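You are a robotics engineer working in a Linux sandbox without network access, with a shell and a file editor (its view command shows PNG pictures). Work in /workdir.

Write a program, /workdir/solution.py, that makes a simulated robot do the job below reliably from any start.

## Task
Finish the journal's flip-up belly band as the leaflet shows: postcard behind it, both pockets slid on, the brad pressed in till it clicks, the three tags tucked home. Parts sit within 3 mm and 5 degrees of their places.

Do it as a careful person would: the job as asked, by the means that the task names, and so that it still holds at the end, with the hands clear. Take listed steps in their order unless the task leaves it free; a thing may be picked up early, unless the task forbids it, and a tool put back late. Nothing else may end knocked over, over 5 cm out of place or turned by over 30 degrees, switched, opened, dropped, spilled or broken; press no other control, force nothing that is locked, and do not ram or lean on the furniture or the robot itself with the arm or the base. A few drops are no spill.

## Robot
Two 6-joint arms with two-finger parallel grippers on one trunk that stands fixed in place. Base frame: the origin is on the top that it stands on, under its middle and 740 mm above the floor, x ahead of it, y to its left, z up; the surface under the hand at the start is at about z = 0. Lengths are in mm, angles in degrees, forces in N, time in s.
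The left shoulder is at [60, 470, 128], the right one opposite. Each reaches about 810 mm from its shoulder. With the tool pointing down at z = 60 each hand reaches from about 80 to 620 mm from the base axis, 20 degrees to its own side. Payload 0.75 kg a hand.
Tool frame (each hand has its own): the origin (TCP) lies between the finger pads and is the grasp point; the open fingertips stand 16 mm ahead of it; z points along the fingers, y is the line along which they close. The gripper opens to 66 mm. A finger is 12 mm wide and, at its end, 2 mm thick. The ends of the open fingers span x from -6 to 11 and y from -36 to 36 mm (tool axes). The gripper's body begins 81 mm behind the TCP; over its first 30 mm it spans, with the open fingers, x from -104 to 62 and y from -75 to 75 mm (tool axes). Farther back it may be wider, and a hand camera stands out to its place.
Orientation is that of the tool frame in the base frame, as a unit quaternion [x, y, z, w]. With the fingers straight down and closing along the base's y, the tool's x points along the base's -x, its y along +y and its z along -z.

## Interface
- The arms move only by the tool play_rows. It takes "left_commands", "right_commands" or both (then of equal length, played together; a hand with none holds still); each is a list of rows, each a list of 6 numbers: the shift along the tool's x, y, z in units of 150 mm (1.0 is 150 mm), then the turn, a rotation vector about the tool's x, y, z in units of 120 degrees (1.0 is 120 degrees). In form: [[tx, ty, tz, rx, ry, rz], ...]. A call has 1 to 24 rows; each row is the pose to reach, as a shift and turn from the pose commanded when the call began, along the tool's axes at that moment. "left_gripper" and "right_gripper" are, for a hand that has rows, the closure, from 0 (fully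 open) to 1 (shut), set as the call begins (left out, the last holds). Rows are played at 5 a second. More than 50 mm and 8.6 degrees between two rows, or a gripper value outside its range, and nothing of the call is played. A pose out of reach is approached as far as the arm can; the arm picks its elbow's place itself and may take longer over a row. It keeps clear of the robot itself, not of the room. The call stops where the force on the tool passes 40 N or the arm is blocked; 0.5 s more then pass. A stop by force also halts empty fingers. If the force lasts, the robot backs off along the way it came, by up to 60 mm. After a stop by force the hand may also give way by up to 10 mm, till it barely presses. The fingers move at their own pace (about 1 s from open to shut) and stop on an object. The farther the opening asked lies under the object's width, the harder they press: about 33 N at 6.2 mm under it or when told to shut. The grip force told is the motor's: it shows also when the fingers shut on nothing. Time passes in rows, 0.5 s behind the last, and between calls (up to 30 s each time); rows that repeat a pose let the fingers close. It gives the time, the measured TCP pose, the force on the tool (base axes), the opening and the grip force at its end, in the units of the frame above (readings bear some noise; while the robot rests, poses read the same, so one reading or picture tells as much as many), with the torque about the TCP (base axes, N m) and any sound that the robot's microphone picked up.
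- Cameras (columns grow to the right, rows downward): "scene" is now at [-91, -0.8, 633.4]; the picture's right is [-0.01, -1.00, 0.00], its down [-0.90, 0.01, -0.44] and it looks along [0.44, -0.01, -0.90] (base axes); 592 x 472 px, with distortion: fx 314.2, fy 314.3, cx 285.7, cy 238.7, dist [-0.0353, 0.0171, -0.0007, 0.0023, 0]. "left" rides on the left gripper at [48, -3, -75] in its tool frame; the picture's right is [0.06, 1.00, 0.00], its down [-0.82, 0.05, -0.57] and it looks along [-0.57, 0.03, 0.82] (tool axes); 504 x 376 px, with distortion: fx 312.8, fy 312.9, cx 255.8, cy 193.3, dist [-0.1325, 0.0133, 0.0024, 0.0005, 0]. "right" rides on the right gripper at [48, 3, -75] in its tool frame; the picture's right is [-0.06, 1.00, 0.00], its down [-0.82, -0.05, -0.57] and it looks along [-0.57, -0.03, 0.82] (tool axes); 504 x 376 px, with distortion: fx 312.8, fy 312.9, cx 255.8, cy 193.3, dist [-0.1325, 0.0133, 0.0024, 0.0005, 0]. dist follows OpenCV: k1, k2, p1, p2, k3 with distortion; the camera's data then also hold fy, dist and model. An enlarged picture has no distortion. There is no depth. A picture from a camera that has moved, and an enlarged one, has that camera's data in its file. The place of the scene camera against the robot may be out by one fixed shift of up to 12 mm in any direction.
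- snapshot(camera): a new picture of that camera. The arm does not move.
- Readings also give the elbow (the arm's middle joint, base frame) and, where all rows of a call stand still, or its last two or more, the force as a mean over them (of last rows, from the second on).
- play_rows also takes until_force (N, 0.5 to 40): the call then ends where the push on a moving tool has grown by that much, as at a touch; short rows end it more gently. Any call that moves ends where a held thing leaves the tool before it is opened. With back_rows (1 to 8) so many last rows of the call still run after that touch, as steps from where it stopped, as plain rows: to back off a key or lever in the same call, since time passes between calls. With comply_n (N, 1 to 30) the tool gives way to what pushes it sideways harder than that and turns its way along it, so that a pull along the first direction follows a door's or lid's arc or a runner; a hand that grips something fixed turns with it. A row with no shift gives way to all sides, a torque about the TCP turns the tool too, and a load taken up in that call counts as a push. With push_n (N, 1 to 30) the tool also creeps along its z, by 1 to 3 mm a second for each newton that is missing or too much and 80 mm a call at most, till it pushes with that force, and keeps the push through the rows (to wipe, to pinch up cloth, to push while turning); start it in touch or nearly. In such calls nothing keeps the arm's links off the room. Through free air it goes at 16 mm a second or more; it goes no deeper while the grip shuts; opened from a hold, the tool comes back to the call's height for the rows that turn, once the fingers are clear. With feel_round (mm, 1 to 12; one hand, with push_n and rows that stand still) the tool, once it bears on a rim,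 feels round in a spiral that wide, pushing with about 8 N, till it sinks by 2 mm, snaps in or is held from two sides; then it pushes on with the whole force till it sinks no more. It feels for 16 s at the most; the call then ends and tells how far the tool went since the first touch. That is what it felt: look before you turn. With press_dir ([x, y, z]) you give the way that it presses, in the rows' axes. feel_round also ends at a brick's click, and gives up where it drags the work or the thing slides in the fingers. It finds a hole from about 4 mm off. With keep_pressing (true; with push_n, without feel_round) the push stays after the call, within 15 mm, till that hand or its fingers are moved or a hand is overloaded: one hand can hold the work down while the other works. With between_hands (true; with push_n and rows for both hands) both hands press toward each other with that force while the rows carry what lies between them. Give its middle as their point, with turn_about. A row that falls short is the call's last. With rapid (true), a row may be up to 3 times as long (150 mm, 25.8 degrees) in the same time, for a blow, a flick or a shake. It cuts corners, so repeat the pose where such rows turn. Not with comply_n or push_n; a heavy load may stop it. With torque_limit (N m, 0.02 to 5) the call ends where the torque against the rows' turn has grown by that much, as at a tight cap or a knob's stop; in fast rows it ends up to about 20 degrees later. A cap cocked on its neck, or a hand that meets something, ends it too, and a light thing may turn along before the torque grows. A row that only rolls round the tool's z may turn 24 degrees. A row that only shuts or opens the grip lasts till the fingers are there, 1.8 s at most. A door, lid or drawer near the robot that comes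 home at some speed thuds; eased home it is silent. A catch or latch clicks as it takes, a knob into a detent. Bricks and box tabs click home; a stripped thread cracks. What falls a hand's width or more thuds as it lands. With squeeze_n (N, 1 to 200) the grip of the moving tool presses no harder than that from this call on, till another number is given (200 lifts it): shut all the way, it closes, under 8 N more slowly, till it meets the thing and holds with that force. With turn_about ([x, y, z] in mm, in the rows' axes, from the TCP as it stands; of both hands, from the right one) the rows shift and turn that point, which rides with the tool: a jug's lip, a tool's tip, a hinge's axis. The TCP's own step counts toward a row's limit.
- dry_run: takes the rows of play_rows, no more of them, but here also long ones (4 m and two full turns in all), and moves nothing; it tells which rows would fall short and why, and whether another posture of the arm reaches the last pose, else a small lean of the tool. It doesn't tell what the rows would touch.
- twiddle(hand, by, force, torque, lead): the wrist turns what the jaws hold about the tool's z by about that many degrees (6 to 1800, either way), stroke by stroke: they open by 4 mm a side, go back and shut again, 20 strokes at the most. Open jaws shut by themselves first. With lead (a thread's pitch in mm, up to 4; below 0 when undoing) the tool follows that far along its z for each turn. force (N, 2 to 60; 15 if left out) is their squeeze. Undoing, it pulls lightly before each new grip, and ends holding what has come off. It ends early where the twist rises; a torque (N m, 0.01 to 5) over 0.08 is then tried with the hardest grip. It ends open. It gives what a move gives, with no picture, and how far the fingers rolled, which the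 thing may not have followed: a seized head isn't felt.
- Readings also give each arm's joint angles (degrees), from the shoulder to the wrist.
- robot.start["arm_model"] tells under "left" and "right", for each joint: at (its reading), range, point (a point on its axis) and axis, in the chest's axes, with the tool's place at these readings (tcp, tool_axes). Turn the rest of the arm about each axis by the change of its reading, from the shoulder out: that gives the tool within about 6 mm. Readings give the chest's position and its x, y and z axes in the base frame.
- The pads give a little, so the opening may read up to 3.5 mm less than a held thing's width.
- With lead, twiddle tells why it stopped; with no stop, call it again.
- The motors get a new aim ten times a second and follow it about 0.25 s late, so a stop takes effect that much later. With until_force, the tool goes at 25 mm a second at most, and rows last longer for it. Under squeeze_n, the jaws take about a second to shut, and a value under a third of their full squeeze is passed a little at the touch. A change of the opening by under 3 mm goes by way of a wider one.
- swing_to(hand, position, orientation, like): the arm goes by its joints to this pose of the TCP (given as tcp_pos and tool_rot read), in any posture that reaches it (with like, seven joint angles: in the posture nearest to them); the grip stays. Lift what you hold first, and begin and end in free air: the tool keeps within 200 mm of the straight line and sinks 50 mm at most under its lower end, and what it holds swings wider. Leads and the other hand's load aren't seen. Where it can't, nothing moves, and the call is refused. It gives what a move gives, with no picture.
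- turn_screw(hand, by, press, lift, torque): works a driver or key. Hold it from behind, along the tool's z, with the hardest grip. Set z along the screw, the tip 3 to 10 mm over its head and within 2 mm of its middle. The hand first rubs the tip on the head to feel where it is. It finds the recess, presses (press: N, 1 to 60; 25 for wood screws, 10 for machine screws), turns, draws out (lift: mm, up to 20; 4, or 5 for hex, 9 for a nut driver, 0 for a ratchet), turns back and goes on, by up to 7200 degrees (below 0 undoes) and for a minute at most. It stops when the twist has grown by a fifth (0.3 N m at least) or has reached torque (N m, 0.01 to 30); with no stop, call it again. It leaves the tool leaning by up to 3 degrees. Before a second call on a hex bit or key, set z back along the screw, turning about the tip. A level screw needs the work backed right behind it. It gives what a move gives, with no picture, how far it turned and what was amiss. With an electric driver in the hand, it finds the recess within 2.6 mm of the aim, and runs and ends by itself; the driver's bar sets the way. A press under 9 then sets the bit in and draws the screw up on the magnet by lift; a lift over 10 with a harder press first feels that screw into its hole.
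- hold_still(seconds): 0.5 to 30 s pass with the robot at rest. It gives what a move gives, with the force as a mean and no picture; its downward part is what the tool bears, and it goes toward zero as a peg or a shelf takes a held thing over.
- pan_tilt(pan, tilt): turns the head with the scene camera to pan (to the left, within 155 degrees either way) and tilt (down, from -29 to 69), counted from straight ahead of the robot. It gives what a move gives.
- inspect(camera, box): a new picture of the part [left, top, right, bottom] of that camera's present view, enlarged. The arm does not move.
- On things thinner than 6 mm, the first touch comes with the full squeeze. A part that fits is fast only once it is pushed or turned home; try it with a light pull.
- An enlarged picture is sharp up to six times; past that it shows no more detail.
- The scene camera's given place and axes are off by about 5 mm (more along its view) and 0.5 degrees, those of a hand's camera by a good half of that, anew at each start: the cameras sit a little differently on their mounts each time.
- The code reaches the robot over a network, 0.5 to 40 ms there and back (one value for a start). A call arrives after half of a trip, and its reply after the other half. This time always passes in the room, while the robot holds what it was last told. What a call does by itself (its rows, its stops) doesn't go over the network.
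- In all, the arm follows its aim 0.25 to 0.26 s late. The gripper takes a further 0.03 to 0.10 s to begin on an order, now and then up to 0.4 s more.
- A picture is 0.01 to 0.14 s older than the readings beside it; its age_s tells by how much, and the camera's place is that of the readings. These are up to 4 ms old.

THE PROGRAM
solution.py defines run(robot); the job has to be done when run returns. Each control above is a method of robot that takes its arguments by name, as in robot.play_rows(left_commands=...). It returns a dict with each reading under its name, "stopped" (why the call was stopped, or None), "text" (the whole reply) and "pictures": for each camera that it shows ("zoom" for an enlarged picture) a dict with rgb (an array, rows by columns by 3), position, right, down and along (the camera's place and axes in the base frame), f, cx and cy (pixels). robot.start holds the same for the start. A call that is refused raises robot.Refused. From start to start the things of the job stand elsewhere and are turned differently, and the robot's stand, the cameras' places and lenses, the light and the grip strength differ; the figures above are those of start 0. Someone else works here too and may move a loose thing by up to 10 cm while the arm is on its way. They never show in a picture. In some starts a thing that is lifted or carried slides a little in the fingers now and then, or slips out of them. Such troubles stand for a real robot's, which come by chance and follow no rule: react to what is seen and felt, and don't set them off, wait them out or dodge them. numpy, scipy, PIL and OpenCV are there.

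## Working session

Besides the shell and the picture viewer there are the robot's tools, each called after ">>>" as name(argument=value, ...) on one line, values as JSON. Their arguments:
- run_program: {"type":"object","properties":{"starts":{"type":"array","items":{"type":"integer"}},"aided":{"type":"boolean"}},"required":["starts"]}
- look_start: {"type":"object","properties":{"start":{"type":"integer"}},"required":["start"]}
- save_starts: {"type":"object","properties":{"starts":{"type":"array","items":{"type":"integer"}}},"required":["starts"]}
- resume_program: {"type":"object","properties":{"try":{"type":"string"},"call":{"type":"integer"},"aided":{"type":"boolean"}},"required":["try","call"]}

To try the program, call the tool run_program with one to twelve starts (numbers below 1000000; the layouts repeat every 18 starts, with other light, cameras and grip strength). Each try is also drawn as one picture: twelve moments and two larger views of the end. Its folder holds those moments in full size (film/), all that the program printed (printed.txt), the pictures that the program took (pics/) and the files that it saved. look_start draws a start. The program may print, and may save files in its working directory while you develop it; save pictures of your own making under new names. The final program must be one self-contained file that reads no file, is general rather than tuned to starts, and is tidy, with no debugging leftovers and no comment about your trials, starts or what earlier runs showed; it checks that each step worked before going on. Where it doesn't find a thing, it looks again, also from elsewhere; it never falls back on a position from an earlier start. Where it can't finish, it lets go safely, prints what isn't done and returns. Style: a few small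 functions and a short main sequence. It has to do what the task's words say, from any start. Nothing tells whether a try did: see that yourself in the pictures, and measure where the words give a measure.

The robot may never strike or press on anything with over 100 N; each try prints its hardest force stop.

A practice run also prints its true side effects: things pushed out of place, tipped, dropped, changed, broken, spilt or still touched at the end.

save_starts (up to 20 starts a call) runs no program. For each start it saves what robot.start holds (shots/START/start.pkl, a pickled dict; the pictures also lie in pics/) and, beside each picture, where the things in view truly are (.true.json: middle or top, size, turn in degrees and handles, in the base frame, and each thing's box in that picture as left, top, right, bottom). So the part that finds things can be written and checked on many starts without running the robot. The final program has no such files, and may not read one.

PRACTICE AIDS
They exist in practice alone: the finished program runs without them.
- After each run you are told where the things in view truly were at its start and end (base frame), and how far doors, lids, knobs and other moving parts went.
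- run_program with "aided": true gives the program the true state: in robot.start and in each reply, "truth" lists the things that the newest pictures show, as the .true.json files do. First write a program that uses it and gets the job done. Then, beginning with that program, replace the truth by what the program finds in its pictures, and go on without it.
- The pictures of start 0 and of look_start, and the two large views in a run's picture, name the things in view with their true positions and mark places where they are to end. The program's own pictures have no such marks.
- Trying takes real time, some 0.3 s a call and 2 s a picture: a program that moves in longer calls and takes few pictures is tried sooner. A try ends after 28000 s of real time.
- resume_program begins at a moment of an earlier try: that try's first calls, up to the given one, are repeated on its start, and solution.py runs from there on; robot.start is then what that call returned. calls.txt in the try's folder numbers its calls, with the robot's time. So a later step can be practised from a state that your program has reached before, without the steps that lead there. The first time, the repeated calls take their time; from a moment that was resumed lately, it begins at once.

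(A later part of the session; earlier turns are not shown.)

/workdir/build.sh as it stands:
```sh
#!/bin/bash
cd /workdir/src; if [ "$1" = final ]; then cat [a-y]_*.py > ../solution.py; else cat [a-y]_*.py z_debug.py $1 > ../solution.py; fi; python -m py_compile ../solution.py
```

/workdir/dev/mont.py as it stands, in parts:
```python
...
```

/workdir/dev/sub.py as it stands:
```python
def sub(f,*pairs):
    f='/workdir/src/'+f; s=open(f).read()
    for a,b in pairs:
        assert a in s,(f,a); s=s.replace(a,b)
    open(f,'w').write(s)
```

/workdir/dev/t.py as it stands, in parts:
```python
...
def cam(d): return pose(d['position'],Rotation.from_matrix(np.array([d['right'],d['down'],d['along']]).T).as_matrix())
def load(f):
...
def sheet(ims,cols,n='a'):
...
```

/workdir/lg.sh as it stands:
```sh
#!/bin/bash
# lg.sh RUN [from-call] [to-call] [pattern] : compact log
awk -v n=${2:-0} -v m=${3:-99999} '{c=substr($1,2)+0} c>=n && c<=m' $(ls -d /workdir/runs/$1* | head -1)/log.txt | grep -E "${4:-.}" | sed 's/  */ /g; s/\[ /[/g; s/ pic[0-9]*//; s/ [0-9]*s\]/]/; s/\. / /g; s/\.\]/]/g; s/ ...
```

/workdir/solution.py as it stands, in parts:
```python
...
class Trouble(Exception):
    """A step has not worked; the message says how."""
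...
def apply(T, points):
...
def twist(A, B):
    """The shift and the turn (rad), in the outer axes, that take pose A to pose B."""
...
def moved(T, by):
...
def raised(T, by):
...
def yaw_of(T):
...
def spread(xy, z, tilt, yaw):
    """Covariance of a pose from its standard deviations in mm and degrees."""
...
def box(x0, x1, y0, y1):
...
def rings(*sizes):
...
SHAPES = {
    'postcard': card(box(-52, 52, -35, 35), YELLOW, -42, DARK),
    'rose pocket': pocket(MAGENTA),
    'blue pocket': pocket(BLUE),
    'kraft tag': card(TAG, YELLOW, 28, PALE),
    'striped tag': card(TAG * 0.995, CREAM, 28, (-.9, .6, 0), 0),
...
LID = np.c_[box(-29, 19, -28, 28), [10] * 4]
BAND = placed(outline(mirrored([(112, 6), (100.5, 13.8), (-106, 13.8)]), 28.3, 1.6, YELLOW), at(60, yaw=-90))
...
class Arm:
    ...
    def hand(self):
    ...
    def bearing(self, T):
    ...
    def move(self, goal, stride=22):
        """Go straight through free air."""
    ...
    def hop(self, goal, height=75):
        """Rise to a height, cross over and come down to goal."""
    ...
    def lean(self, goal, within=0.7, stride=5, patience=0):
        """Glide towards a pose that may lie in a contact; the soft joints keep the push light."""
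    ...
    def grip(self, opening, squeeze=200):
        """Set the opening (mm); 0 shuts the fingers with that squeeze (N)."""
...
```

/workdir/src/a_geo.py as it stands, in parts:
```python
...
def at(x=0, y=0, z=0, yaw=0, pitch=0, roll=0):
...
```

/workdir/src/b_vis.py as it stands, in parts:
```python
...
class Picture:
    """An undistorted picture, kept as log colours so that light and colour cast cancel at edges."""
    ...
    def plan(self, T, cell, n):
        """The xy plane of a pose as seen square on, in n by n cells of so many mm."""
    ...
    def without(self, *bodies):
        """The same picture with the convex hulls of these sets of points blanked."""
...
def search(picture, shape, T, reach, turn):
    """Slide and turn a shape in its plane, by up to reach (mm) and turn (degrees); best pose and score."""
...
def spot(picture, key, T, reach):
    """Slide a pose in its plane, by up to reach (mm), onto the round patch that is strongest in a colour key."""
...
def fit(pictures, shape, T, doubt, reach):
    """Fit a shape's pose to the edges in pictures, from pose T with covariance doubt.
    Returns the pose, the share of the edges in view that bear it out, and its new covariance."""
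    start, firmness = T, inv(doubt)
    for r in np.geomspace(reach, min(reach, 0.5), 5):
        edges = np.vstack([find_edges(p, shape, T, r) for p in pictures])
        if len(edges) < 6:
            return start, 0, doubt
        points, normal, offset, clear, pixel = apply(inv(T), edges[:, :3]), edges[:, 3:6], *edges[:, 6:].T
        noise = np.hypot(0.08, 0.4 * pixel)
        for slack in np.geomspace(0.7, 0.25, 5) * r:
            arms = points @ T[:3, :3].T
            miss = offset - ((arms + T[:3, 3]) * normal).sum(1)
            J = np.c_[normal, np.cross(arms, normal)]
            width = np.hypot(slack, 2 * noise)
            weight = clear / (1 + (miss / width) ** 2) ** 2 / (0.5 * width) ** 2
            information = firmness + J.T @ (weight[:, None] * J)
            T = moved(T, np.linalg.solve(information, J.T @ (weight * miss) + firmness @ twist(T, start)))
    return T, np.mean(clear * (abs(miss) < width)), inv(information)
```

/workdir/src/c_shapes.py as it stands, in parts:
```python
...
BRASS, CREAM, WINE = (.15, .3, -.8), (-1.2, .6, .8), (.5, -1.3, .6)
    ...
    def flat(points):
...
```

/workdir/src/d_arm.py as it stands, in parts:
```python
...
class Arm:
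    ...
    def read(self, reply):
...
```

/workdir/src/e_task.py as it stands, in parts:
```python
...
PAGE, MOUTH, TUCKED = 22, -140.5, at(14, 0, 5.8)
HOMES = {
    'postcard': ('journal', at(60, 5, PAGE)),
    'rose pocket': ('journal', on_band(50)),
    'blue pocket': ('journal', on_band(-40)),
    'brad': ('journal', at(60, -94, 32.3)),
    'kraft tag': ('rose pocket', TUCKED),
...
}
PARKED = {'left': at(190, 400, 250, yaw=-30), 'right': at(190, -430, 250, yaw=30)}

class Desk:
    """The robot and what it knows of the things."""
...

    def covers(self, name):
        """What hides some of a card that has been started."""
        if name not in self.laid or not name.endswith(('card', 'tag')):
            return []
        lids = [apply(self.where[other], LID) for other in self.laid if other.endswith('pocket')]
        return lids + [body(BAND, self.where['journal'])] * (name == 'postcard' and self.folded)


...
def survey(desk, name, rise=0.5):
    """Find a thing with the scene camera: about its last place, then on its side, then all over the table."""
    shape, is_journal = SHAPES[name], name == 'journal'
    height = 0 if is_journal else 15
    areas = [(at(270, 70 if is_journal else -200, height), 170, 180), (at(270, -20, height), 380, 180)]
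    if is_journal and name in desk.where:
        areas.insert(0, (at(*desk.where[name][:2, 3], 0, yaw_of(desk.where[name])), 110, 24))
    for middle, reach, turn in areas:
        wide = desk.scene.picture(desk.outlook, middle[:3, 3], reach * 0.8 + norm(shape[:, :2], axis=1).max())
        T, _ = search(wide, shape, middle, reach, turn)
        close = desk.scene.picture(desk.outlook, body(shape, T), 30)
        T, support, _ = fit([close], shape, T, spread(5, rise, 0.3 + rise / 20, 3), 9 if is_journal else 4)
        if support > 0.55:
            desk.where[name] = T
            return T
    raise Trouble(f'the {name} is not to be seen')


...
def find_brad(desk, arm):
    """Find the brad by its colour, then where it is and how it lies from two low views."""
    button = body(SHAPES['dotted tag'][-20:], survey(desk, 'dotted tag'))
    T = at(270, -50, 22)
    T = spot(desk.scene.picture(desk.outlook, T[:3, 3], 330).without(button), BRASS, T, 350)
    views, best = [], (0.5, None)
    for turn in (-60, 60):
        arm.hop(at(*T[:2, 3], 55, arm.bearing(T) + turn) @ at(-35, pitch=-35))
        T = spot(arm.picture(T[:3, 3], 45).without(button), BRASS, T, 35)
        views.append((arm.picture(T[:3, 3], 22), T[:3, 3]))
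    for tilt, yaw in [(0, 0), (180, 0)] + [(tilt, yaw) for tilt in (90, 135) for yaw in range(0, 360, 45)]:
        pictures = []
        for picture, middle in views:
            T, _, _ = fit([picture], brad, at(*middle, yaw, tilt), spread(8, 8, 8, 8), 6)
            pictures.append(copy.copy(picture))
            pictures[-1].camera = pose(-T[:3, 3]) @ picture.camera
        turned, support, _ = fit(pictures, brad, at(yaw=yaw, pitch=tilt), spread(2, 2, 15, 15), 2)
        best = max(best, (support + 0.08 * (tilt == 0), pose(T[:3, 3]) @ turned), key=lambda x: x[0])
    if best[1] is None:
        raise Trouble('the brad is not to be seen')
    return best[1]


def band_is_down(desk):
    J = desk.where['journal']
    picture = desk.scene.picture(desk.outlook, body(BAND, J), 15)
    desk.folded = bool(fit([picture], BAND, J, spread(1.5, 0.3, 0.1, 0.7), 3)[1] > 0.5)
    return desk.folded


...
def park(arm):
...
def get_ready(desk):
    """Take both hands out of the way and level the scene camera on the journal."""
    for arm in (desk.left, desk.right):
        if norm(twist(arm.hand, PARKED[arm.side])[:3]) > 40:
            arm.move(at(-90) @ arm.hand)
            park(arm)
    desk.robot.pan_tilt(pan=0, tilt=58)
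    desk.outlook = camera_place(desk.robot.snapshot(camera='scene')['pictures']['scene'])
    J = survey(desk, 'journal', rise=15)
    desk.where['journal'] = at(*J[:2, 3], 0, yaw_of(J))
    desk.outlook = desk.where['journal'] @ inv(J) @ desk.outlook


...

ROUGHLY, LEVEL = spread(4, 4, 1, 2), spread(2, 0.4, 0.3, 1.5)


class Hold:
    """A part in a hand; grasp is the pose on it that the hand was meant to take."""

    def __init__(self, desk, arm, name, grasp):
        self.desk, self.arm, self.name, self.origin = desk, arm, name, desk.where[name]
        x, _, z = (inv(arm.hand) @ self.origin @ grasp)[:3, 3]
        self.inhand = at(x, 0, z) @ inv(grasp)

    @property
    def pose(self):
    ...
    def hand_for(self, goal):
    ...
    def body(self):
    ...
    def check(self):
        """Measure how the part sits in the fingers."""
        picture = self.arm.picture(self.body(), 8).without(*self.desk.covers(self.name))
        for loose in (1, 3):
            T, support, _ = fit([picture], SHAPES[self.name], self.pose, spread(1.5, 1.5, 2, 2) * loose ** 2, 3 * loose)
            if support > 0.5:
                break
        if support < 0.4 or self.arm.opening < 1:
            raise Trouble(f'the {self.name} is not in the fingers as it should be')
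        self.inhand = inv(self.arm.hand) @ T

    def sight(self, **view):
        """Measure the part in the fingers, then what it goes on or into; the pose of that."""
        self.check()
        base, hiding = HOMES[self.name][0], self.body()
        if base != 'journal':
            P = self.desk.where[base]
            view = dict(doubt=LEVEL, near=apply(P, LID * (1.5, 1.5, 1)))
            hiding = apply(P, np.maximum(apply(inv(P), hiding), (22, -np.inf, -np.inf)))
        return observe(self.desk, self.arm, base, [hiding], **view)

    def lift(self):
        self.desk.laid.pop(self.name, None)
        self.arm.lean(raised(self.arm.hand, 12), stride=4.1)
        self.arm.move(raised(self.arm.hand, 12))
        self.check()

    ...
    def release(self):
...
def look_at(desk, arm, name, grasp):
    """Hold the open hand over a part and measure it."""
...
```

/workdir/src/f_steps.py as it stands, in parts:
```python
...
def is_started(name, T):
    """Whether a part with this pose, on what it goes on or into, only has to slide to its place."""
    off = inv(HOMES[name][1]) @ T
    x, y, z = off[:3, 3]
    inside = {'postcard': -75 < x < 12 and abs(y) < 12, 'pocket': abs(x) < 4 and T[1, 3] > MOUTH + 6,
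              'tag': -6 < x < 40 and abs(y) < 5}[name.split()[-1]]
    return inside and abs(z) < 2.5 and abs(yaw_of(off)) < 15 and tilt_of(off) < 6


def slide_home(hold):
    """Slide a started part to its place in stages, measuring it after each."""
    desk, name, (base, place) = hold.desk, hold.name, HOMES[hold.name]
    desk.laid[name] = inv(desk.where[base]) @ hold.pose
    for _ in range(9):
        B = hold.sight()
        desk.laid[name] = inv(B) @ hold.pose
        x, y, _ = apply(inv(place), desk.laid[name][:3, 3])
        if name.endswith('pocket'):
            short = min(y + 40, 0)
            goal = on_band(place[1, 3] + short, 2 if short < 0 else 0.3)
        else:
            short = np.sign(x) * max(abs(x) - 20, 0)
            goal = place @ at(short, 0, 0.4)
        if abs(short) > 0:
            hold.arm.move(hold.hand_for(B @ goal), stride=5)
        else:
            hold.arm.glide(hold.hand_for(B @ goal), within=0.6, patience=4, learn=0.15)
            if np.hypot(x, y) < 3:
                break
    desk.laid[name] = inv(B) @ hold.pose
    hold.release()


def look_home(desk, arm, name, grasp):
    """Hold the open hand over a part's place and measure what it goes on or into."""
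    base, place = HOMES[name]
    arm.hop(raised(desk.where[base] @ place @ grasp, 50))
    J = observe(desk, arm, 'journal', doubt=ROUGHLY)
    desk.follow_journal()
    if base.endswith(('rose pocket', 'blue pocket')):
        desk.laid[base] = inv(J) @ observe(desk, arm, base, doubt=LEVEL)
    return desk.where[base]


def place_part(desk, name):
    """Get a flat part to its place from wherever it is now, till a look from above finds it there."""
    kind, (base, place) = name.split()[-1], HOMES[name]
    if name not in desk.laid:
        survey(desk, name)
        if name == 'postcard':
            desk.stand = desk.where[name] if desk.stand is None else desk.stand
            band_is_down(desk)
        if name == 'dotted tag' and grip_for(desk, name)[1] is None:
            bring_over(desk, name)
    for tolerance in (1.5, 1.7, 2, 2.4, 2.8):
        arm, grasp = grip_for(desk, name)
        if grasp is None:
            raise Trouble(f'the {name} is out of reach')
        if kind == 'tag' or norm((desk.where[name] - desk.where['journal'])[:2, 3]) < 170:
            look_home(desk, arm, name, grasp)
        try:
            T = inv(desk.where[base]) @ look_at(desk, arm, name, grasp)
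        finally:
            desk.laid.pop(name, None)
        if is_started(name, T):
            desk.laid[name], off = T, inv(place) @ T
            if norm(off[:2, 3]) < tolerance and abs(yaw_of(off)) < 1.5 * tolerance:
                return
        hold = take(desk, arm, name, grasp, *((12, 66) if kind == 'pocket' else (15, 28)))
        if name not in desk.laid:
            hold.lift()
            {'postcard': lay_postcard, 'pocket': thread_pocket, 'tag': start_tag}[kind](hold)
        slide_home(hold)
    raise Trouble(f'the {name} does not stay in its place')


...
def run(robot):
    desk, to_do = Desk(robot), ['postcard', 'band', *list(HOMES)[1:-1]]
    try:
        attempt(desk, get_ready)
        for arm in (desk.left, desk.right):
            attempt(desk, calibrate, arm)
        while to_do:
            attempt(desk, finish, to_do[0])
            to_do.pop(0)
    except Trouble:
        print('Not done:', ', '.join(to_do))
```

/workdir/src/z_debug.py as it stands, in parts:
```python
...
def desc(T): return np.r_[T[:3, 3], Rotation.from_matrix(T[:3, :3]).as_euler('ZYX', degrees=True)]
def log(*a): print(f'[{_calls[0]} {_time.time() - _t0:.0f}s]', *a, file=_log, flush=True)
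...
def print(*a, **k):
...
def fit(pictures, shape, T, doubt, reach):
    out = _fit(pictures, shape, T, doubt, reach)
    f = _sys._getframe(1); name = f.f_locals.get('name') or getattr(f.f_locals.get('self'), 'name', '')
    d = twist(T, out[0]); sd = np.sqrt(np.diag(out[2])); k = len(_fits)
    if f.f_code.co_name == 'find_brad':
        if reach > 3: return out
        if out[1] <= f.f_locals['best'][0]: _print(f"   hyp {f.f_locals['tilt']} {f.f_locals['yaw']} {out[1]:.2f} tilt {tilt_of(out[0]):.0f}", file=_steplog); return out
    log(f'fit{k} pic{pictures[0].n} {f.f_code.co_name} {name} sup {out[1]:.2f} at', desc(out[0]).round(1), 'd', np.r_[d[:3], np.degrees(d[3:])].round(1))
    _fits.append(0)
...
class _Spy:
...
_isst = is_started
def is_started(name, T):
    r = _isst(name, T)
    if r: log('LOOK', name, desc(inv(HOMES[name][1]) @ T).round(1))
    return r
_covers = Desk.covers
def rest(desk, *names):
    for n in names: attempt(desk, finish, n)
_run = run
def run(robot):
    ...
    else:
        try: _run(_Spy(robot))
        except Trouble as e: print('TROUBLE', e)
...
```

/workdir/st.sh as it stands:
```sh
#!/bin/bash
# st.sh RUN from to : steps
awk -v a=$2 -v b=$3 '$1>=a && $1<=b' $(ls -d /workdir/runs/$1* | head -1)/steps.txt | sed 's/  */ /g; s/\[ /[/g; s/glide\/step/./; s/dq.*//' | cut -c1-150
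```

```bash
cd /workdir; cat runs/036_start8/pics/134_zoom.json | head -c 500; echo; python - <<'E'
import json,glob,cv2,numpy as np
ims=[]
for r in ('036_start2','036_start3','036_start8','032_start0'):
    L=[]
    for f in sorted(glob.glob(f'/workdir/runs/{r}/pics/*_zoom.json'),key=lambda f:int(f.split('/')[-1].split('_')[0])):
        d=json.load(open(f))
        if d['position'][2]>500 and d['f']<520: L.append((f.split('/')[-1],round(d['f'])))
    print(r,L[-12:])
E
```

```text
{"position": [-82.8, -0.2, 640.9], "right": [-0.002, -1.0, 0.0], "down": [-0.8472, 0.0017, -0.5313], "along": [0.5313, -0.0011, -0.8472], "f": 660.7, "cx": 389.9, "cy": 186.7, "age_s": 0.046}
036_start2 [('338_zoom.json', 497), ('691_zoom.json', 477), ('697_zoom.json', 477), ('703_zoom.json', 477)]
036_start3 [('300_zoom.json', 496), ('644_zoom.json', 476), ('650_zoom.json', 476)]
036_start8 [('308_zoom.json', 497), ('333_zoom.json', 497), ('726_zoom.json', 477), ('732_zoom.json', 477), ('739_zoom.json', 477)]
032_start0 [('251_zoom.json', 492), ('800_zoom.json', 356)]
```

```bash
cd /workdir; cat > dev/b6.py <<'E'
exec(open('/workdir/dev/t.py').read())
import json
def wide(r,n):
    d=json.load(open(f'/workdir/runs/{r}/pics/{n}_zoom.json')); d['rgb']=cv2.imread(f'/workdir/runs/{r}/pics/{n}_zoom.png')[...,::-1]
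    p=Picture(d,cam(d)); p.rgb=d['rgb']; return p
S=[('036_start2',338,(157,-275)),('036_start3',300,(232,-266)),('036_start8',308,(173,-282)),('032_start0',251,(200,-258))]
if __name__=='__main__':
  ims=[]
  for r,n,b in S:
    p=wide(r,n); P=p.plan(at(270,-80,24),1.0,481); ims.append(np.uint8(np.clip(np.nan_to_num(np.exp(P)-12),0,255))[::-1,::-1].transpose(1,0,2)[60:400,:,::-1].copy())
    s=np.nan_to_num(P@np.float32(BRASS),nan=-9); s=np.uint8(np.clip((s-np.median(s))*400+40,0,255))[::-1,::-1].T[60:400]; ims.append(np.dstack([s]*3))
  sheet(ims[0::2]+ims[1::2],4)
E
python dev/b6.py
```

```text
(no output)
```

View /workdir/pics/a.png

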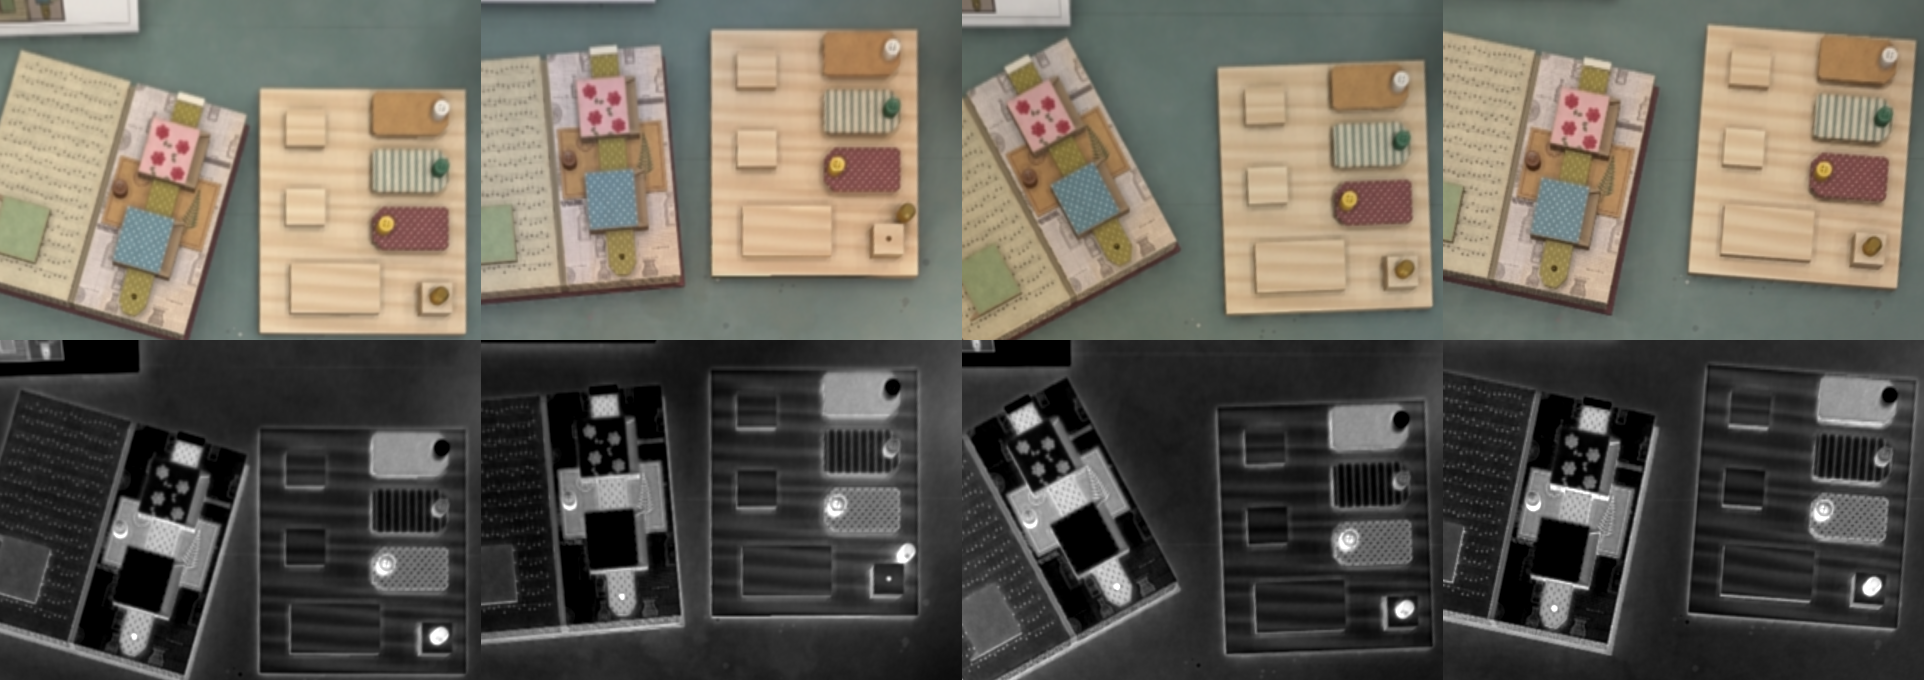

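```bash
cd /workdir; cat > dev/b7.py <<'E'
__name__='x'
exec(open('/workdir/dev/b6.py').read())
def score(p,T,reach,key,w,e):
    cells=int(reach/1.5)+5
    s=p.plan(T,1.5,2*cells+1)@np.float32(key); ok=np.isfinite(s); s=np.nan_to_num(s,nan=np.nanmedian(s))
    inner=cv2.blur(cv2.erode(s,cv2.getStructuringElement(cv2.MORPH_ELLIPSE,(e,e))),(3,3))
    return np.where(ok,inner-w*cv2.blur(s,(27,27)),-9),cells
for key in (BRASS,(.1,.5,-.9),(-.1,.6,-1),(.3,.3,-1)):
  for w,e in((0,7),(.5,7),(1,7),(1,5),(.7,7)):
    out=[]
    for r,n,b in S:
        p=wide(r,n); T=at(270,-50,22); sc,c=score(p,T,350,key,w,e)
        x,y=np.meshgrid(*[(np.arange(2*c+1)-c)*1.5]*2); x+=270;y-=50
        near=np.hypot(x-b[0],y-b[1])<25
        but={'036_start2':(228,-222),'036_start3':(279,-197),'036_start8':(242,-227),'032_start0':(275,-211)}[r]
        oth=~near&(np.hypot(x-but[0],y-but[1])>20); j=np.where(oth,sc,-9).argmax()
        out.append(f"{sc[near].max()-sc[oth].max():.2f}@{x.flat[j]:.0f},{y.flat[j]:.0f}")
    print(key,w,e,*out)
E
python dev/b7.py
```

```text
(0.15, 0.3, -0.8) 0 7 0.09@338,-23 0.02@387,40 0.00@370,98 0.13@525,82
(0.15, 0.3, -0.8) 0.5 7 0.08@339,-22 -0.03@387,40 0.02@370,98 0.14@374,6
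(0.15, 0.3, -0.8) 1 7 0.07@338,-29 -0.07@386,42 0.03@375,94 0.13@374,6
(0.15, 0.3, -0.8) 1 5 0.10@609,182 0.02@627,80 0.08@374,91 0.14@374,16
(0.15, 0.3, -0.8) 0.7 7 0.07@339,-22 -0.05@386,42 0.02@370,98 0.14@374,6
(0.1, 0.5, -0.9) 0 7 0.07@338,-23 0.01@387,40 0.00@370,100 0.14@374,6
(0.1, 0.5, -0.9) 0.5 7 0.06@338,-23 -0.04@387,40 0.01@372,97 0.13@374,6
(0.1, 0.5, -0.9) 1 7 0.05@338,-29 -0.09@386,42 0.02@372,97 0.12@374,6
(0.1, 0.5, -0.9) 1 5 0.09@339,-32 0.02@386,42 0.07@375,92 0.13@374,16
(0.1, 0.5, -0.9) 0.7 7 0.06@338,-23 -0.06@386,42 0.01@372,97 0.13@374,6
(-0.1, 0.6, -1) 0 7 0.09@338,-23 -0.01@387,40 -0.11@93,-407 0.13@525,82
(-0.1, 0.6, -1) 0.5 7 0.08@338,-22 -0.06@386,42 -0.00@370,98 0.17@374,6
(-0.1, 0.6, -1) 1 7 0.07@338,-22 -0.11@386,42 0.02@370,97 0.16@370,16
(-0.1, 0.6, -1) 1 5 0.12@338,-20 0.03@384,43 0.08@374,91 0.16@374,16
(-0.1, 0.6, -1) 0.7 7 0.08@338,-22 -0.08@386,42 0.01@370,97 0.16@370,16
(0.3, 0.3, -1) 0 7 0.11@338,-23 0.03@387,40 0.02@370,98 0.18@525,82
(0.3, 0.3, -1) 0.5 7 0.10@338,-29 -0.03@387,40 0.03@375,96 0.17@374,6
(0.3, 0.3, -1) 1 7 0.09@338,-29 -0.09@387,40 0.04@375,94 0.16@374,6
(0.3, 0.3, -1) 1 5 0.12@609,182 0.03@627,79 0.10@375,92 0.17@374,4
(0.3, 0.3, -1) 0.7 7 0.09@338,-29 -0.05@387,40 0.03@375,96 0.17@374,6
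```

```bash
cd /workdir; cp -r src src_bak2; python - <<'E'
exec(open('dev/sub.py').read())
s=open('src/b_vis.py').read()
s=s.replace("Returns the pose, the share of the edges in view that bear it out, and its new covariance.","Returns the pose and its support: the share of the edges in view that bear it out.")
s=s.replace("return start, 0, doubt","return start, 0").replace("return T, np.mean(clear * (abs(miss) < width)), inv(information)\n",'''return T, np.mean(clear * (abs(miss) < width))


def refit(picture, shape, T, doubt, reach, enough=0.7):
    """Fit a shape's pose, and again with more freedom while its support is poor."""
    best = T, 0
    for loose in (1, 2.5, 5):
        found, support = fit([picture], shape, T, doubt * loose ** 2, reach * loose ** 0.8)
        if loose > 1:
            found, support = fit([picture], shape, found, doubt * loose, 2)
        if support > best[1] + 0.1:
            best = found, support
        if best[1] > enough:
            break
    return best
''')
open('src/b_vis.py','w').write(s)

s=open('src/e_task.py').read()
a=s.index("    def covers(self, name):"); b=s.index("def band_is_down")
s=s[:a]+'''    def seat(self, name):
        """The pose to steer a part by. A pocket slides along the band, so its tag must lead it back to its place."""
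        base = HOMES[name][0]
        astray = (inv(self.where[base]) @ self.where['journal'] @ HOMES[base][1])[1, 3] if base in ON_BAND else 0
        return self.where[base] @ at(0, np.clip(1.5 * astray, -5, 5))

    def covers(self, name, T):
        """What may hide some of the postcard or of a tag that lies at T."""
        if not name.endswith(('card', 'tag')):
            return []
        base, place = HOMES[name]
        x, y, z = apply(inv(self.where[base] @ place), T[:3, 3])
        if abs(x) > (80 if name == 'postcard' else 46) or abs(y) > 15 or z > 12:
            return []
        if name != 'postcard':
            return [apply(self.where[base], LID)]
        above = [body(SHAPES[other], self.where[other]) for other in self.laid if other not in (name, 'green pocket')]
        return above + [body(BAND, self.where['journal'])] if self.folded else []


# ---------------------------------------------------------------- finding things

def look_for(desk, name, camera, place, doubt):
    """Seek a thing about its last place, then on its own side, then all over the table; None if it isn't there."""
    shape, height = SHAPES[name], 0 if name == 'journal' else 15
    areas = [(at(270, 70 if name == 'journal' else -200, height), 170, 180), (at(270, -20, height), 380, 180)]
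    if name in desk.where:
        last = desk.where[name]
        areas.insert(0, (at(*last[:2, 3], min(last[2, 3], 2 * height), yaw_of(last)), 110, 24))
    for middle, reach, turn in areas:
        wide = camera.picture(place, middle[:3, 3], reach * 0.8 + norm(shape[:, :2], axis=1).max())
        T, _ = search(wide, shape, middle, reach, turn)
        close = camera.picture(place, body(shape, T), 30).without(*desk.covers(name, T))
        T, support = refit(close, shape, T, doubt, 9 if name == 'journal' else 4)
        if support > 0.55:
            return T
    return None


def survey(desk, name):
    """Find a thing with the scene camera or, failing that, with a hand's camera from high up."""
    doubt = spread(5, 0.5, 0.3, 3) if name == 'journal' else spread(5, 2, 1.5, 3)
    T = look_for(desk, name, desk.scene, desk.outlook, doubt)
    for arm in (desk.right, desk.left):
        if T is None:
            arm.hop(at(250, -300 * arm.sign, 200, 80 * arm.sign))
            T = look_for(desk, name, arm.camera, arm.hand @ arm.eye, ROUGHLY)
            park(arm)
    if T is None:
        raise Trouble(f'the {name} is not to be seen')
    desk.where[name] = T
    return T


def observe(desk, arm, name, hiding=(), doubt=spread(2, 2, 1, 2), near=None, shape=None):
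    """Measure a thing with a hand's camera, looking round about if it is not quite where it was."""
    shape, T, reach = SHAPES[name] if shape is None else shape, desk.where[name], 1.5 * doubt[0, 0] ** 0.5
    hiding = [*hiding, *desk.covers(name, T)]
    picture = arm.picture(body(shape, T) if near is None else near, 4 * reach).without(*hiding)
    found, support = refit(picture, shape, T, doubt, reach, enough=0.6)
    if support < 0.5:
        picture = arm.picture(body(shape, T), 50).without(*hiding)
        T = spot(picture, BRASS, T, 25) if shape is brad else search(picture, shape, T, 50, 12)[0]
        T, better = refit(picture, shape, T, 4 * doubt, 6)
        found, support = (T, better) if better > 0.6 else (found, support)
    if support < 0.4:
        raise Trouble(f'the {name} is not where it was')
    desk.where[name] = found
    return found


def study_brad(arm, T, buttons):
    """Where the brad is and how it lies, from two low views of a spot; None if it isn't there."""
    views, best = [], (0.55, None)
    for turn in (-60, 60):
        arm.hop(at(*T[:2, 3], 55, arm.bearing(T) + turn) @ at(-35, pitch=-35))
        T = spot(arm.picture(T[:3, 3], 45).without(*buttons), BRASS, T, 30)
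        views.append((arm.picture(T[:3, 3], 22).without(*buttons), T[:3, 3]))
    for tilt, yaw in [(0, 0), (180, 0)] + [(tilt, yaw) for tilt in (90, 135) for yaw in range(0, 360, 45)]:
        pictures = []
        for picture, middle in views:
            T, _ = fit([picture], brad, at(*middle, yaw, tilt), spread(8, 8, 8, 8), 6)
            pictures.append(copy.copy(picture))
            pictures[-1].camera = pose(-T[:3, 3]) @ picture.camera
        turned, support = fit(pictures, brad, at(yaw=yaw, pitch=tilt), spread(2, 2, 15, 15), 2)
        best = max(best, (support + 0.08 * (tilt == 0), pose(T[:3, 3]) @ turned), key=lambda x: x[0])
    return best[1]


def find_brad(desk, arm):
    """Try the most brass-coloured spots in turn; the band and the postcard are much alike and come last."""
    survey(desk, 'dotted tag')
    buttons = [body(SHAPES[name][-20:], desk.where[name]) for name in ('dotted tag', 'postcard')]
    alike = [body(BAND, desk.where['journal']), body(SHAPES['postcard'], desk.where['postcard'])]
    table = at(270, -50, 22)
    picture = desk.scene.picture(desk.outlook, table[:3, 3], 330).without(*buttons, BEYOND)
    for skipped in (alike, [], []):
        T = spot(picture.without(*skipped), BRASS, table, 350)
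        found = study_brad(arm, T, buttons)
        if found is not None:
            return found
        picture = picture.without(apply(T, rings((16, 0))))
    raise Trouble('the brad is not to be seen')


'''+s[b:]
s=s.replace("PARKED = {","ON_BAND = ('rose pocket', 'blue pocket')\nBEYOND = np.c_[box(460, 900, -900, 900), [PAGE] * 4]  # where the leaflet stands\nROUGHLY, LEVEL = spread(4, 4, 1, 2), spread(2, 0.4, 0.3, 1.5)\nPARKED = {")
s=s.replace("ROUGHLY, LEVEL = spread(4, 4, 1, 2), spread(2, 0.4, 0.3, 1.5)\n\n\nclass Hold","class Hold")
s=s.replace("T, support, _ = fit(","T, support = fit(").replace("T, _, _ = fit(","T, _ = fit(")
open('src/e_task.py','w').write(s)
sub('e_task.py',("""    J = survey(desk, 'journal', rise=15)
""","""    J = look_for(desk, 'journal', desk.scene, desk.outlook, spread(5, 15, 1, 3))
    if J is None:
        raise Trouble('the journal is not to be seen')
"""),
("""        picture = self.arm.picture(self.body(), 8).without(*self.desk.covers(self.name))
        for loose in (1, 3):
            T, support = fit([picture], SHAPES[self.name], self.pose, spread(1.5, 1.5, 2, 2) * loose ** 2, 3 * loose)
            if support > 0.5:
                break
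""","""        picture = self.arm.picture(self.body(), 8).without(*self.desk.covers(self.name, self.pose))
        T, support = refit(picture, SHAPES[self.name], self.pose, spread(1.5, 1.5, 2, 2), 3, enough=0.6)
"""),
("""        return observe(self.desk, self.arm, base, [hiding], **view)""","""        observe(self.desk, self.arm, base, [hiding], **view)
        return self.desk.seat(self.name)"""),
("then what it goes on or into; the pose of that.","then what it goes on or into; returns the pose to steer by."),
("""        self.desk.laid.pop(self.name, None)
        self.arm.lean(raised(self.arm.hand, 12), stride=4.1)""","""        \"\"\"Take the part up; a tag that may be caught in its pocket is drawn out first.\"\"\"
        if self.name.endswith('tag') and self.desk.covers(self.name, self.pose):
            P = self.desk.where[HOMES[self.name][0]]
            self.arm.move(pose(P[:3, 0] * (64 - (inv(P) @ self.pose)[0, 3])) @ self.arm.hand, stride=5)
        self.arm.lean(raised(self.arm.hand, 12), stride=4.1)"""))
sub('f_steps.py',
("""def is_started(name, T):""","""def is_started(name, T, slack):"""),
("return inside and abs(z) < 2.5 and","return inside and abs(z) < slack and"),
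("""    desk.laid[name] = inv(desk.where[base]) @ hold.pose
    for _ in range(9):
        B = hold.sight()
        desk.laid[name] = inv(B) @ hold.pose
        x, y, _ = apply(inv(place), desk.laid[name][:3, 3])
""","""    desk.laid[name] = inv(desk.where[base]) @ hold.pose
    for stage in range(9):
        B = hold.sight()
        desk.laid[name] = inv(desk.where[base]) @ hold.pose
        x, y, z = apply(inv(B @ place), hold.pose[:3, 3])
        if norm((x, y, z / 2.5)) < 0.7 + 0.1 * stage:
            break
"""),
("""            if np.hypot(x, y) < 3:
                break
    desk.laid[name] = inv(B) @ hold.pose
    hold.release()""","""            if norm((x, y, z / 2.5)) < 1.2 + 0.2 * stage:
                break
    desk.laid[name] = inv(desk.where[base]) @ hold.pose
    hold.release()"""),
("""    if base.endswith(('rose pocket', 'blue pocket')):
        desk.laid[base] = inv(J) @ observe(desk, arm, base, doubt=LEVEL)
    return desk.where[base]
""","""    if base in ON_BAND:
        desk.laid[base] = inv(J) @ observe(desk, arm, base, doubt=LEVEL)
"""),
("""            desk.stand = desk.where[name] if desk.stand is None else desk.stand
""",""),
("""        try:
            T = inv(desk.where[base]) @ look_at(desk, arm, name, grasp)
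        finally:
            desk.laid.pop(name, None)
        if is_started(name, T):
            desk.laid[name], off = T, inv(place) @ T
""","""        slack = 2.2 if desk.laid.pop(name, None) is None else 3.3
        T = look_at(desk, arm, name, grasp)
        if name == 'dotted tag' and desk.covers(name, T):
            observe(desk, arm, base, doubt=spread(2, 2, 1, 1.5), near=apply(desk.where[base], LID * (1.5, 1.5, 1)))
        if is_started(name, inv(desk.where[base]) @ T, slack):
            desk.laid[name], off = inv(desk.where[base]) @ T, inv(desk.seat(name) @ place) @ T
"""),
("""        if name not in desk.laid:
            hold.lift()
""","""        if name == 'postcard' and desk.stand is None:
            desk.stand = at(*hold.origin[:3, 3], yaw_of(hold.origin))
        if name not in desk.laid:
            hold.lift()
"""),
("""    desk, to_do = Desk(robot), ['postcard', 'band', *list(HOMES)[1:-1]]""","""    desk, to_do = Desk(robot), ['postcard', 'band', *list(HOMES)[1:-1]]"""))
sub('z_debug.py',
("sd = np.sqrt(np.diag(out[2])); ",""),
("f = _sys._getframe(1); name =","f = _sys._getframe(1); f = f.f_back if f.f_code.co_name == 'refit' else f; name ="),
("== 'find_brad'","== 'study_brad'"),
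("""def is_started(name, T):
    r = _isst(name, T)
    if r: log('LOOK', name, desc(inv(HOMES[name][1]) @ T).round(1))""","""def is_started(name, T, slack):
    r = _isst(name, T, slack); d = desc(inv(HOMES[name][1]) @ T)
    if r or norm(d[:2]) < 40: log('LOOK' if r else 'NOTSTARTED', name, d.round(1))"""),
("_covers = Desk.covers\n","""_carry = Hold.carry; _dropped = set(); DROPS = ()
def _ca(self, goal):
    if self.name in DROPS and self.name not in _dropped:
        _dropped.add(self.name); hand = self.hand_for(goal); h = hand[2, 3] + 52 - body(SHAPES[self.name], goal)[:, 2].min()
        a = raised(self.arm.hand, h - self.arm.hand[2, 3]); b = raised(hand, h - hand[2, 3])
        k = np.random.default_rng(int(abs(a[0, 3]) * 1000)).uniform(0.1, 1)
        self.arm.move(a); self.arm.move(moved(a, twist(a, b) * k)); self.arm.grip(66)
        raise Trouble(f'DROP {self.name} at {k:.2f}')
    _carry(self, goal)
Hold.carry = _ca
"""),
("        try: _run(_Spy(robot))","        log('TRUTH0', {a['name']: (a['centre'], a.get('yaw', 0)) for a in robot.start.get('truth', [])})\n        try: _run(_Spy(robot))"))
E
cat > src/x2.py <<'E'

DROPS = ('postcard', 'rose pocket', 'blue pocket', 'kraft tag', 'striped tag', 'dotted tag')
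E
./build.sh x2.py; python -m pyflakes solution.py 2>/dev/null | head
```

```text
(no output)
```

>>> run_program(starts=[1,4], aided=true)

```text
start 1: the program ran to its end; ended at 400 s after 362 calls; force stops 1, the hardest at 40 N; side effects: none; picture: runs/037_start1/film.png
truly, at the start (base frame, mm): open journal middle [245.0, 65.0, 14.0], turned -91.0 degrees; fern postcard middle [168.0, -175.0, 20.0], turned -90.0 degrees; rose pocket middle [330.0, -145.0, 20.0], turned -90.0 degrees; blue pocket middle [250.0, -145.0, 20.0], turned -90.0 degrees; kraft button tag middle [344.0, -250.0, 20.0], turned -90.0 degrees; striped button tag middle [286.0, -250.0, 20.0], turned -90.0 degrees; dotted button tag middle [228.0, -250.0, 20.0], turned -90.0 degrees; brass brad middle [157.0, -275.0, 20.0], turned -90.0 degrees; belly band middle [361.0, 4.0, 132.0], turned to 97.0 degrees (shut 0.0, open 150.0); belly band leaflet middle [507.0, 172.0, 133.0], turned -91.0 degrees; ephemera board middle [250.0, -205.0, 10.0], turned -90.0 degrees
truly, at the end (base frame, mm): open journal middle [247.0, 56.0, 14.0], turned -90.0 degrees; fern postcard middle [255.0, -2.0, 27.0], turned -91.0 degrees; rose pocket middle [227.0, -90.0, 12.0], turned -90.0 degrees; blue pocket middle [250.0, -150.0, 20.0], turned -90.0 degrees; kraft button tag middle [344.0, -250.0, 20.0], turned -90.0 degrees; striped button tag middle [286.0, -250.0, 20.0], turned -90.0 degrees; dotted button tag middle [228.0, -250.0, 20.0], turned -90.0 degrees; brass brad middle [157.0, -275.0, 20.0], turned -90.0 degrees; pink toddler t-shirt middle [288.0, 556.0, 23.0]; ephemera board middle [250.0, -205.0, 10.0], turned -90.0 degrees; belly band leaflet middle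 [507.0, 172.0, 133.0], turned -91.0 degrees
truly, parts that move: belly band turns from 0 (shut) to 150 (open) degrees: 97 at the start, -0 to 97.1 on the way, -0 at the end
DROP postcard at 0.49: looking again
DROP rose pocket at 0.44: looking again
the right arm was stopped: stopped in row 2 (right hand): the force on the tool passed its limit at 40 N (the readings are from after the stop); the commanded pose is now the measured one: looking again
the rose pocket is not in the fingers as it should be: looking again
the rose pocket is not in the fingers as it should be
Not done: rose pocket, blue pocket, brad, kraft tag, striped tag, dotted tag
END fern -2.0,3.0,0,-1 BAD; rose -; blue -; brass -; kraft -; striped -; dotted - calls 361

start 4: the program ran to its end; ended at 196 s after 207 calls; force stops 0; side effects: none; picture: runs/037_start4/film.png
truly, at the start (base frame, mm): open journal middle [248.0, 86.0, 14.0], turned -93.0 degrees; fern postcard middle [175.0, -188.0, 20.0], turned -85.0 degrees; rose pocket middle [334.0, -145.0, 20.0], turned -85.0 degrees; blue pocket middle [254.0, -152.0, 20.0], turned -85.0 degrees; kraft button tag middle [357.0, -248.0, 20.0], turned -85.0 degrees; striped button tag middle [299.0, -253.0, 20.0], turned -85.0 degrees; dotted button tag middle [241.0, -258.0, 20.0], turned -85.0 degrees; brass brad middle [172.0, -289.0, 20.0], turned -85.0 degrees; belly band middle [361.0, 19.0, 132.0], turned to 97.0 degrees (shut 0.0, open 150.0); belly band leaflet middle [501.0, 211.0, 133.0], turned -93.0 degrees; ephemera board middle [259.0, -211.0, 10.0], turned -85.0 degrees
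truly, at the end (base frame, mm): open journal middle [248.0, 86.0, 14.0], turned -93.0 degrees; fern postcard middle [249.0, 27.0, 27.0], turned -94.0 degrees; rose pocket middle [334.0, -145.0, 20.0], turned -85.0 degrees; blue pocket middle [254.0, -152.0, 20.0], turned -85.0 degrees; kraft button tag middle [357.0, -248.0, 20.0], turned -85.0 degrees; striped button tag middle [299.0, -253.0, 20.0], turned -85.0 degrees; dotted button tag middle [241.0, -258.0, 20.0], turned -85.0 degrees; brass brad middle [172.0, -289.0, 20.0], turned -85.0 degrees; belly band middle [244.0, 27.0, 28.0], turned to -0.0 degrees (shut 0.0, open 150.0); ephemera board middle [259.0, -211.0, 10.0], turned -85.0 degrees; pink toddler t-shirt middle [288.0, 555.0, 23.0]; belly band leaflet middle [501.0, 211.0, 133.0], turned -93.0 degrees
truly, parts that move: belly band turns from 0 (shut) to 150 (open) degrees: 97 at the start, -0 to 97.2 on the way, -0 at the end
DROP postcard at 0.88: looking again
the right arm refused a move: row 1 steps farther than a row can; nothing moved: looking again
the right arm refused a move: row 1 steps farther than a row can; nothing moved: looking again
the right arm refused a move: row 1 steps farther than a row can; nothing moved: looking again
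the right arm refused a move: row 1 steps farther than a row can; nothing moved
Not done: band, rose pocket, blue pocket, brad, kraft tag, striped tag, dotted tag
END fern -1.1,-0.9,0,-1; rose -; blue -; brass -; kraft -; striped -; dotted - calls 198
```

```bash
cd /workdir; n=$(grep 'DROP rose' runs/037_start1/log.txt | sed 's/\[\([0-9]*\).*/\1/'); ./lg.sh 037_start1 $n 999 'PRINT|true (rose|open)|rose' | cut -c1-115 | head -22; echo; tail -7 runs/037_start4/steps.txt | cut -c1-110; ./lg.sh 037_start4 150 999 'PRINT|band' | head -5; python dev/mont.py a 3 0.6 $(ls runs/037_start1/film/*.png | tail -6)
```

```text
[205] PRINT DROP rose pocket at 0.44: looking again
[206] true rose pocket [227.0, -81.0, 11.0] -91.0 6 [3.0, 19.0]
[206] fit75 check rose pocket sup 0.13 at [220.2 -75.9 51.1 -91.5 1.6 0.7] d [-0.2 -2.7 0.1 2 -1.1 -1.2]
[206] fit76 check rose pocket sup 0.26 at [217.6 -72.4 45.6 -90.9 12.7 -2.1] d [-2.8 0.8 -5.4 13.2 1.6 -0.4]
[206] fit77 check rose pocket sup 0.32 at [217.6 -72.7 46 -89.1 15.2 1.6] d [-0 -0.3 0.4 2.4 -3.6 0.9]
[206] fit78 check rose pocket sup 0.26 at [217.8 -72.7 44.9 -89.8 12.9 -0.4] d [-2.6 0.5 -6.1 13.3 0 0.5]
[206] fit79 check rose pocket sup 0.34 at [217.7 -72.6 45.6 -89.2 14.2 1.8] d [-0.1 0.1 0.7 1.3 -2.1 0.1]
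[214] fit81 look_for rose pocket sup 0.46 at [210.8 -72.4 24.6 -88.8 -0.4 -1.1] d [2.5 -1.2 -5.4 -0.4 1.1 1.5]
[214] fit82 look_for rose pocket sup 0.76 at [221.2 -75.2 4.9 -90.8 -5.3 2.9] d [12.9 -4 -25.1 -5.3 -2.8 -0.4]
[214] fit83 look_for rose pocket sup 0.78 at [221.5 -75.3 4.3 -90.9 -5.6 3.2] d [0.3 -0.1 -0.6 -0.3 -0.3 -0 ]
[219] fit85 observe rose pocket sup 0.70 at [220.7 -74.2 5.9 -90.8 -5.2 0.4] d [-0.8 1.1 1.5 0.4 2.8 -0.2]
[221] fit86 observe rose pocket sup 0.80 at [220.6 -74.1 5.6 -90.8 -4.9 0.1] d [-0.1 0.1 -0.2 0.3 0.3 -0 ]
[247] PRINT the right arm was stopped: stopped in row 2 (right hand): the force on the tool passed its limit at 40 
[248] true open journal [248.0, 58.0, 14.0] -90.0 0 [0.0, 28.0]
[248] true rose pocket [226.0, -88.0, 12.0] -90.0 7 [3.0, 20.0]
[248] fit87 check rose pocket sup 0.50 at [219.2 -67.2 5.3 -90 -4.9 -1.4] d [-0.1 -1 1.5 -2.6 2.6 0.7]
[248] fit88 check rose pocket sup 0.48 at [219.2 -67.6 5.3 -90.2 -5.7 -1.3] d [-0.1 -1.4 1.5 -3.4 2.5 0.5]
[248] fit89 check rose pocket sup 0.48 at [219.2 -67.2 5.3 -90 -5.1 -1.6] d [-0 0.4 0 0.5 0.3 0.1]
[248] fit90 check rose pocket sup 0.48 at [220 -68.5 3.7 -90.2 -5.7 1.2] d [0.7 -2.3 -0.1 -3.5 0.1 0.6]
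[248] fit91 check rose pocket sup 0.50 at [220 -68.6 3.7 -90.3 -5.9 1.2] d [0 -0.1 0 -0.2 -0 -0.1]
[253] fit92 check rose pocket sup 0.36 at [218.5 -73.9 15.5 -89.8 -3.5 -0.1] d [-1.5 1 0.6 1.4 0.1 0.8]
[253] fit93 check rose pocket sup 0.48 at [216.3 -74.3 16.5 -89.9 -5 -16.6] d [-3.7 0.6 1.5 0 16.6 -0.7]

174 r fold_band/move at [342.1  36.2 141.1  66.3 -55.4  -0.3] w 0.0 g 25 F [ 2.6  3.6 -1.2]
175 r fold_band/move at [319.4  37.1 136.4  66.4 -55.7  -0.3] w 0.0 g 24 F [ 3.1  3.2 -2. ]
176 r fold_band/move at [298.   36.6 120.3  66.2 -54.8  -0. ] w 0.0 g 24 F [ 2.2  3.6 -0.6]
177 r fold_band/move at [280.3  37.7 110.   66.5 -54.9  -0.4] w 0.0 g 25 F [ 1.  -0.9  1.4]
178 r fold_band/move at [279.1 -33.4 132.   66.7 -54.6  -1.5] w 0.0 g 25 F [ 1.9  2.8 -0.7]
179 r fold_band/grip at [278.6 -33.2 132.4  66.1 -55.   -0.7] w 65.8 g 0 F [ 1.   3.7 -1.2]
180 r park/move at [277.4 -36.8 133.4  66.1 -55.   -0.8] w 65.8 g 0 F [ 1.4  2.7 -1.5]
[159] true belly band [362.0, 19.0, 132.0] 97.2
[167] fit69 band_is_down sup 0.02 at [249.5 93.5 0 -93.2 0 0 ] d [0.3 -0.1 -0 0 0 0.2]
[181] true belly band [244.0, 27.0, 28.0] -0.0
[183] fit71 band_is_down sup 0.68 at [249.4 93.8 -0.4 -93.5 0 -0.1] d [0.2 0.1 -0.5 0.1 0.1 -0.1]
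[183] PRINT the right arm refused a move: row 1 steps farther than a row can; nothing moved: looking again
```

View /workdir/pics/a.png

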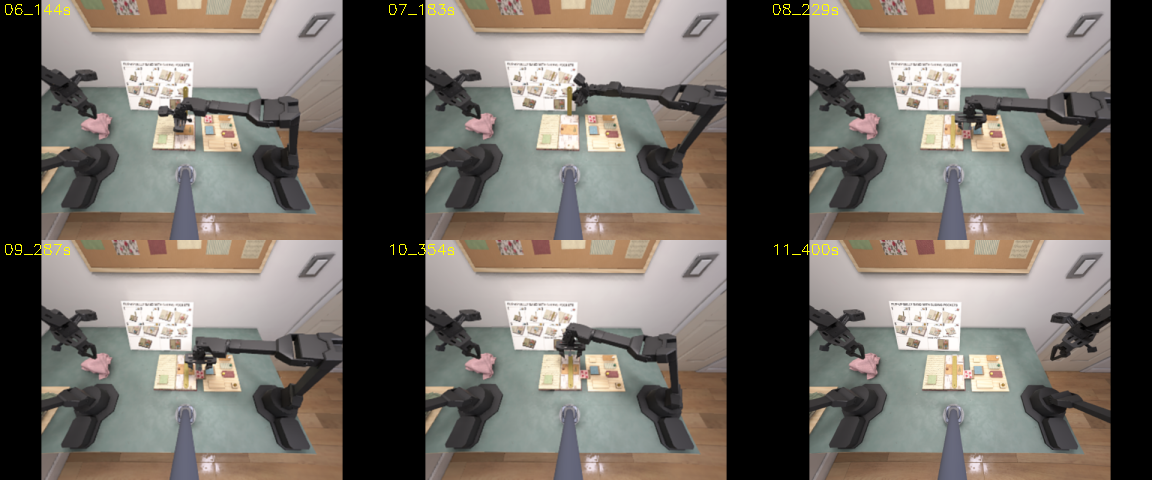

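```bash
cd /workdir; ./st.sh 037_start1 222 252 | cut -c1-110 | awk 'NR%2==1';  python dev/show.py 037_start1 0.9 3 83 85 87
```

```text
222 r take/grip at [220.8 -74. 26.2 -0.5 -0.7 -5.2] w 65.1 g 0 F [-0.2 0.1 9.3]
224 r . at [221.2 -72.8 25.4 -0.5 -0.4 -4.5] w 64.9 g 0 F [-1.3 -2. 20.1] err [0.7 1.1 8. ] 
226 r . at [221.6 -71.7 25.5 -0.6 -0.3 -4. ] w 64.9 g 0 F [-1.3 -2.8 22.8] err [1.1 2.3 8. ] 
228 r . at [221.8 -71. 25.2 -0.9 -0.7 -3.6] w 65.1 g 0 F [0.2 -1.5 21.3] err [1.2 3. 7.8] 
230 r . at [221.6 -70.9 25.2 -0.9 -0.5 -3.5] w 65.5 g 0 F [-0.8 -3.7 15.2] err [1.1 3.1 7.8] 
232 r . at [221.8 -70.3 24.6 -1. -0.5 -3.2] w 64.9 g 0 F [-0.3 -2.2 24.6] err [0.7 2.1 6.8] 
234 r . at [222. -69.8 24.4 -0.9 -0.8 -3.1] w 64.9 g 0 F [0.1 -1.9 30.5] err [1.4 4.1 14. ] 
236 r . at [222.2 -69.5 24.3 -0.8 -0.8 -3. ] w 65.2 g 0 F [0.3 0.1 34.2] err [1.7 4.5 13.9] 
238 r . at [222.3 -69.4 24.3 -0.8 -0.8 -3. ] w 65.4 g 0 F [-0.9 -0.5 31.3] err [1.8 4.6 13.9] 
240 r . at [222.2 -69.6 24.4 -0.8 -0.8 -3. ] w 65.6 g 0 F [0.6 0.7 30.8] err [1.7 4.4 14. ] 
242 r . at [222.3 -69.5 24.4 -0.8 -0.9 -2.9] w 65.4 g 0 F [0.2 1.2 28.9] err [0.9 2.3 8.5] 
244 r . at [222.3 -69.1 24.1 -0.9 -0.9 -2.7] w 64.9 g 0 F [-1. -1.8 36.2] err [1.8 4.9 16.7] 
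246 r . at [222.4 -69.1 24.1 -0.9 -0.9 -2.7] w 65.3 g 0 F [0.4 1.1 36.3] err [1.9 4.9 16.7] 
250 r hop/move at [218.6 -70.4 68.5 -1. -0.5 -3.3] w 29.4 g 0 F [0.2 0.1 -2.3]
252 r hop/move at [221.3 -73.2 32.2 -1.4 -2.7 -2.2] w 29.4 g 0 F [-0.1 0.6 2.7]
```

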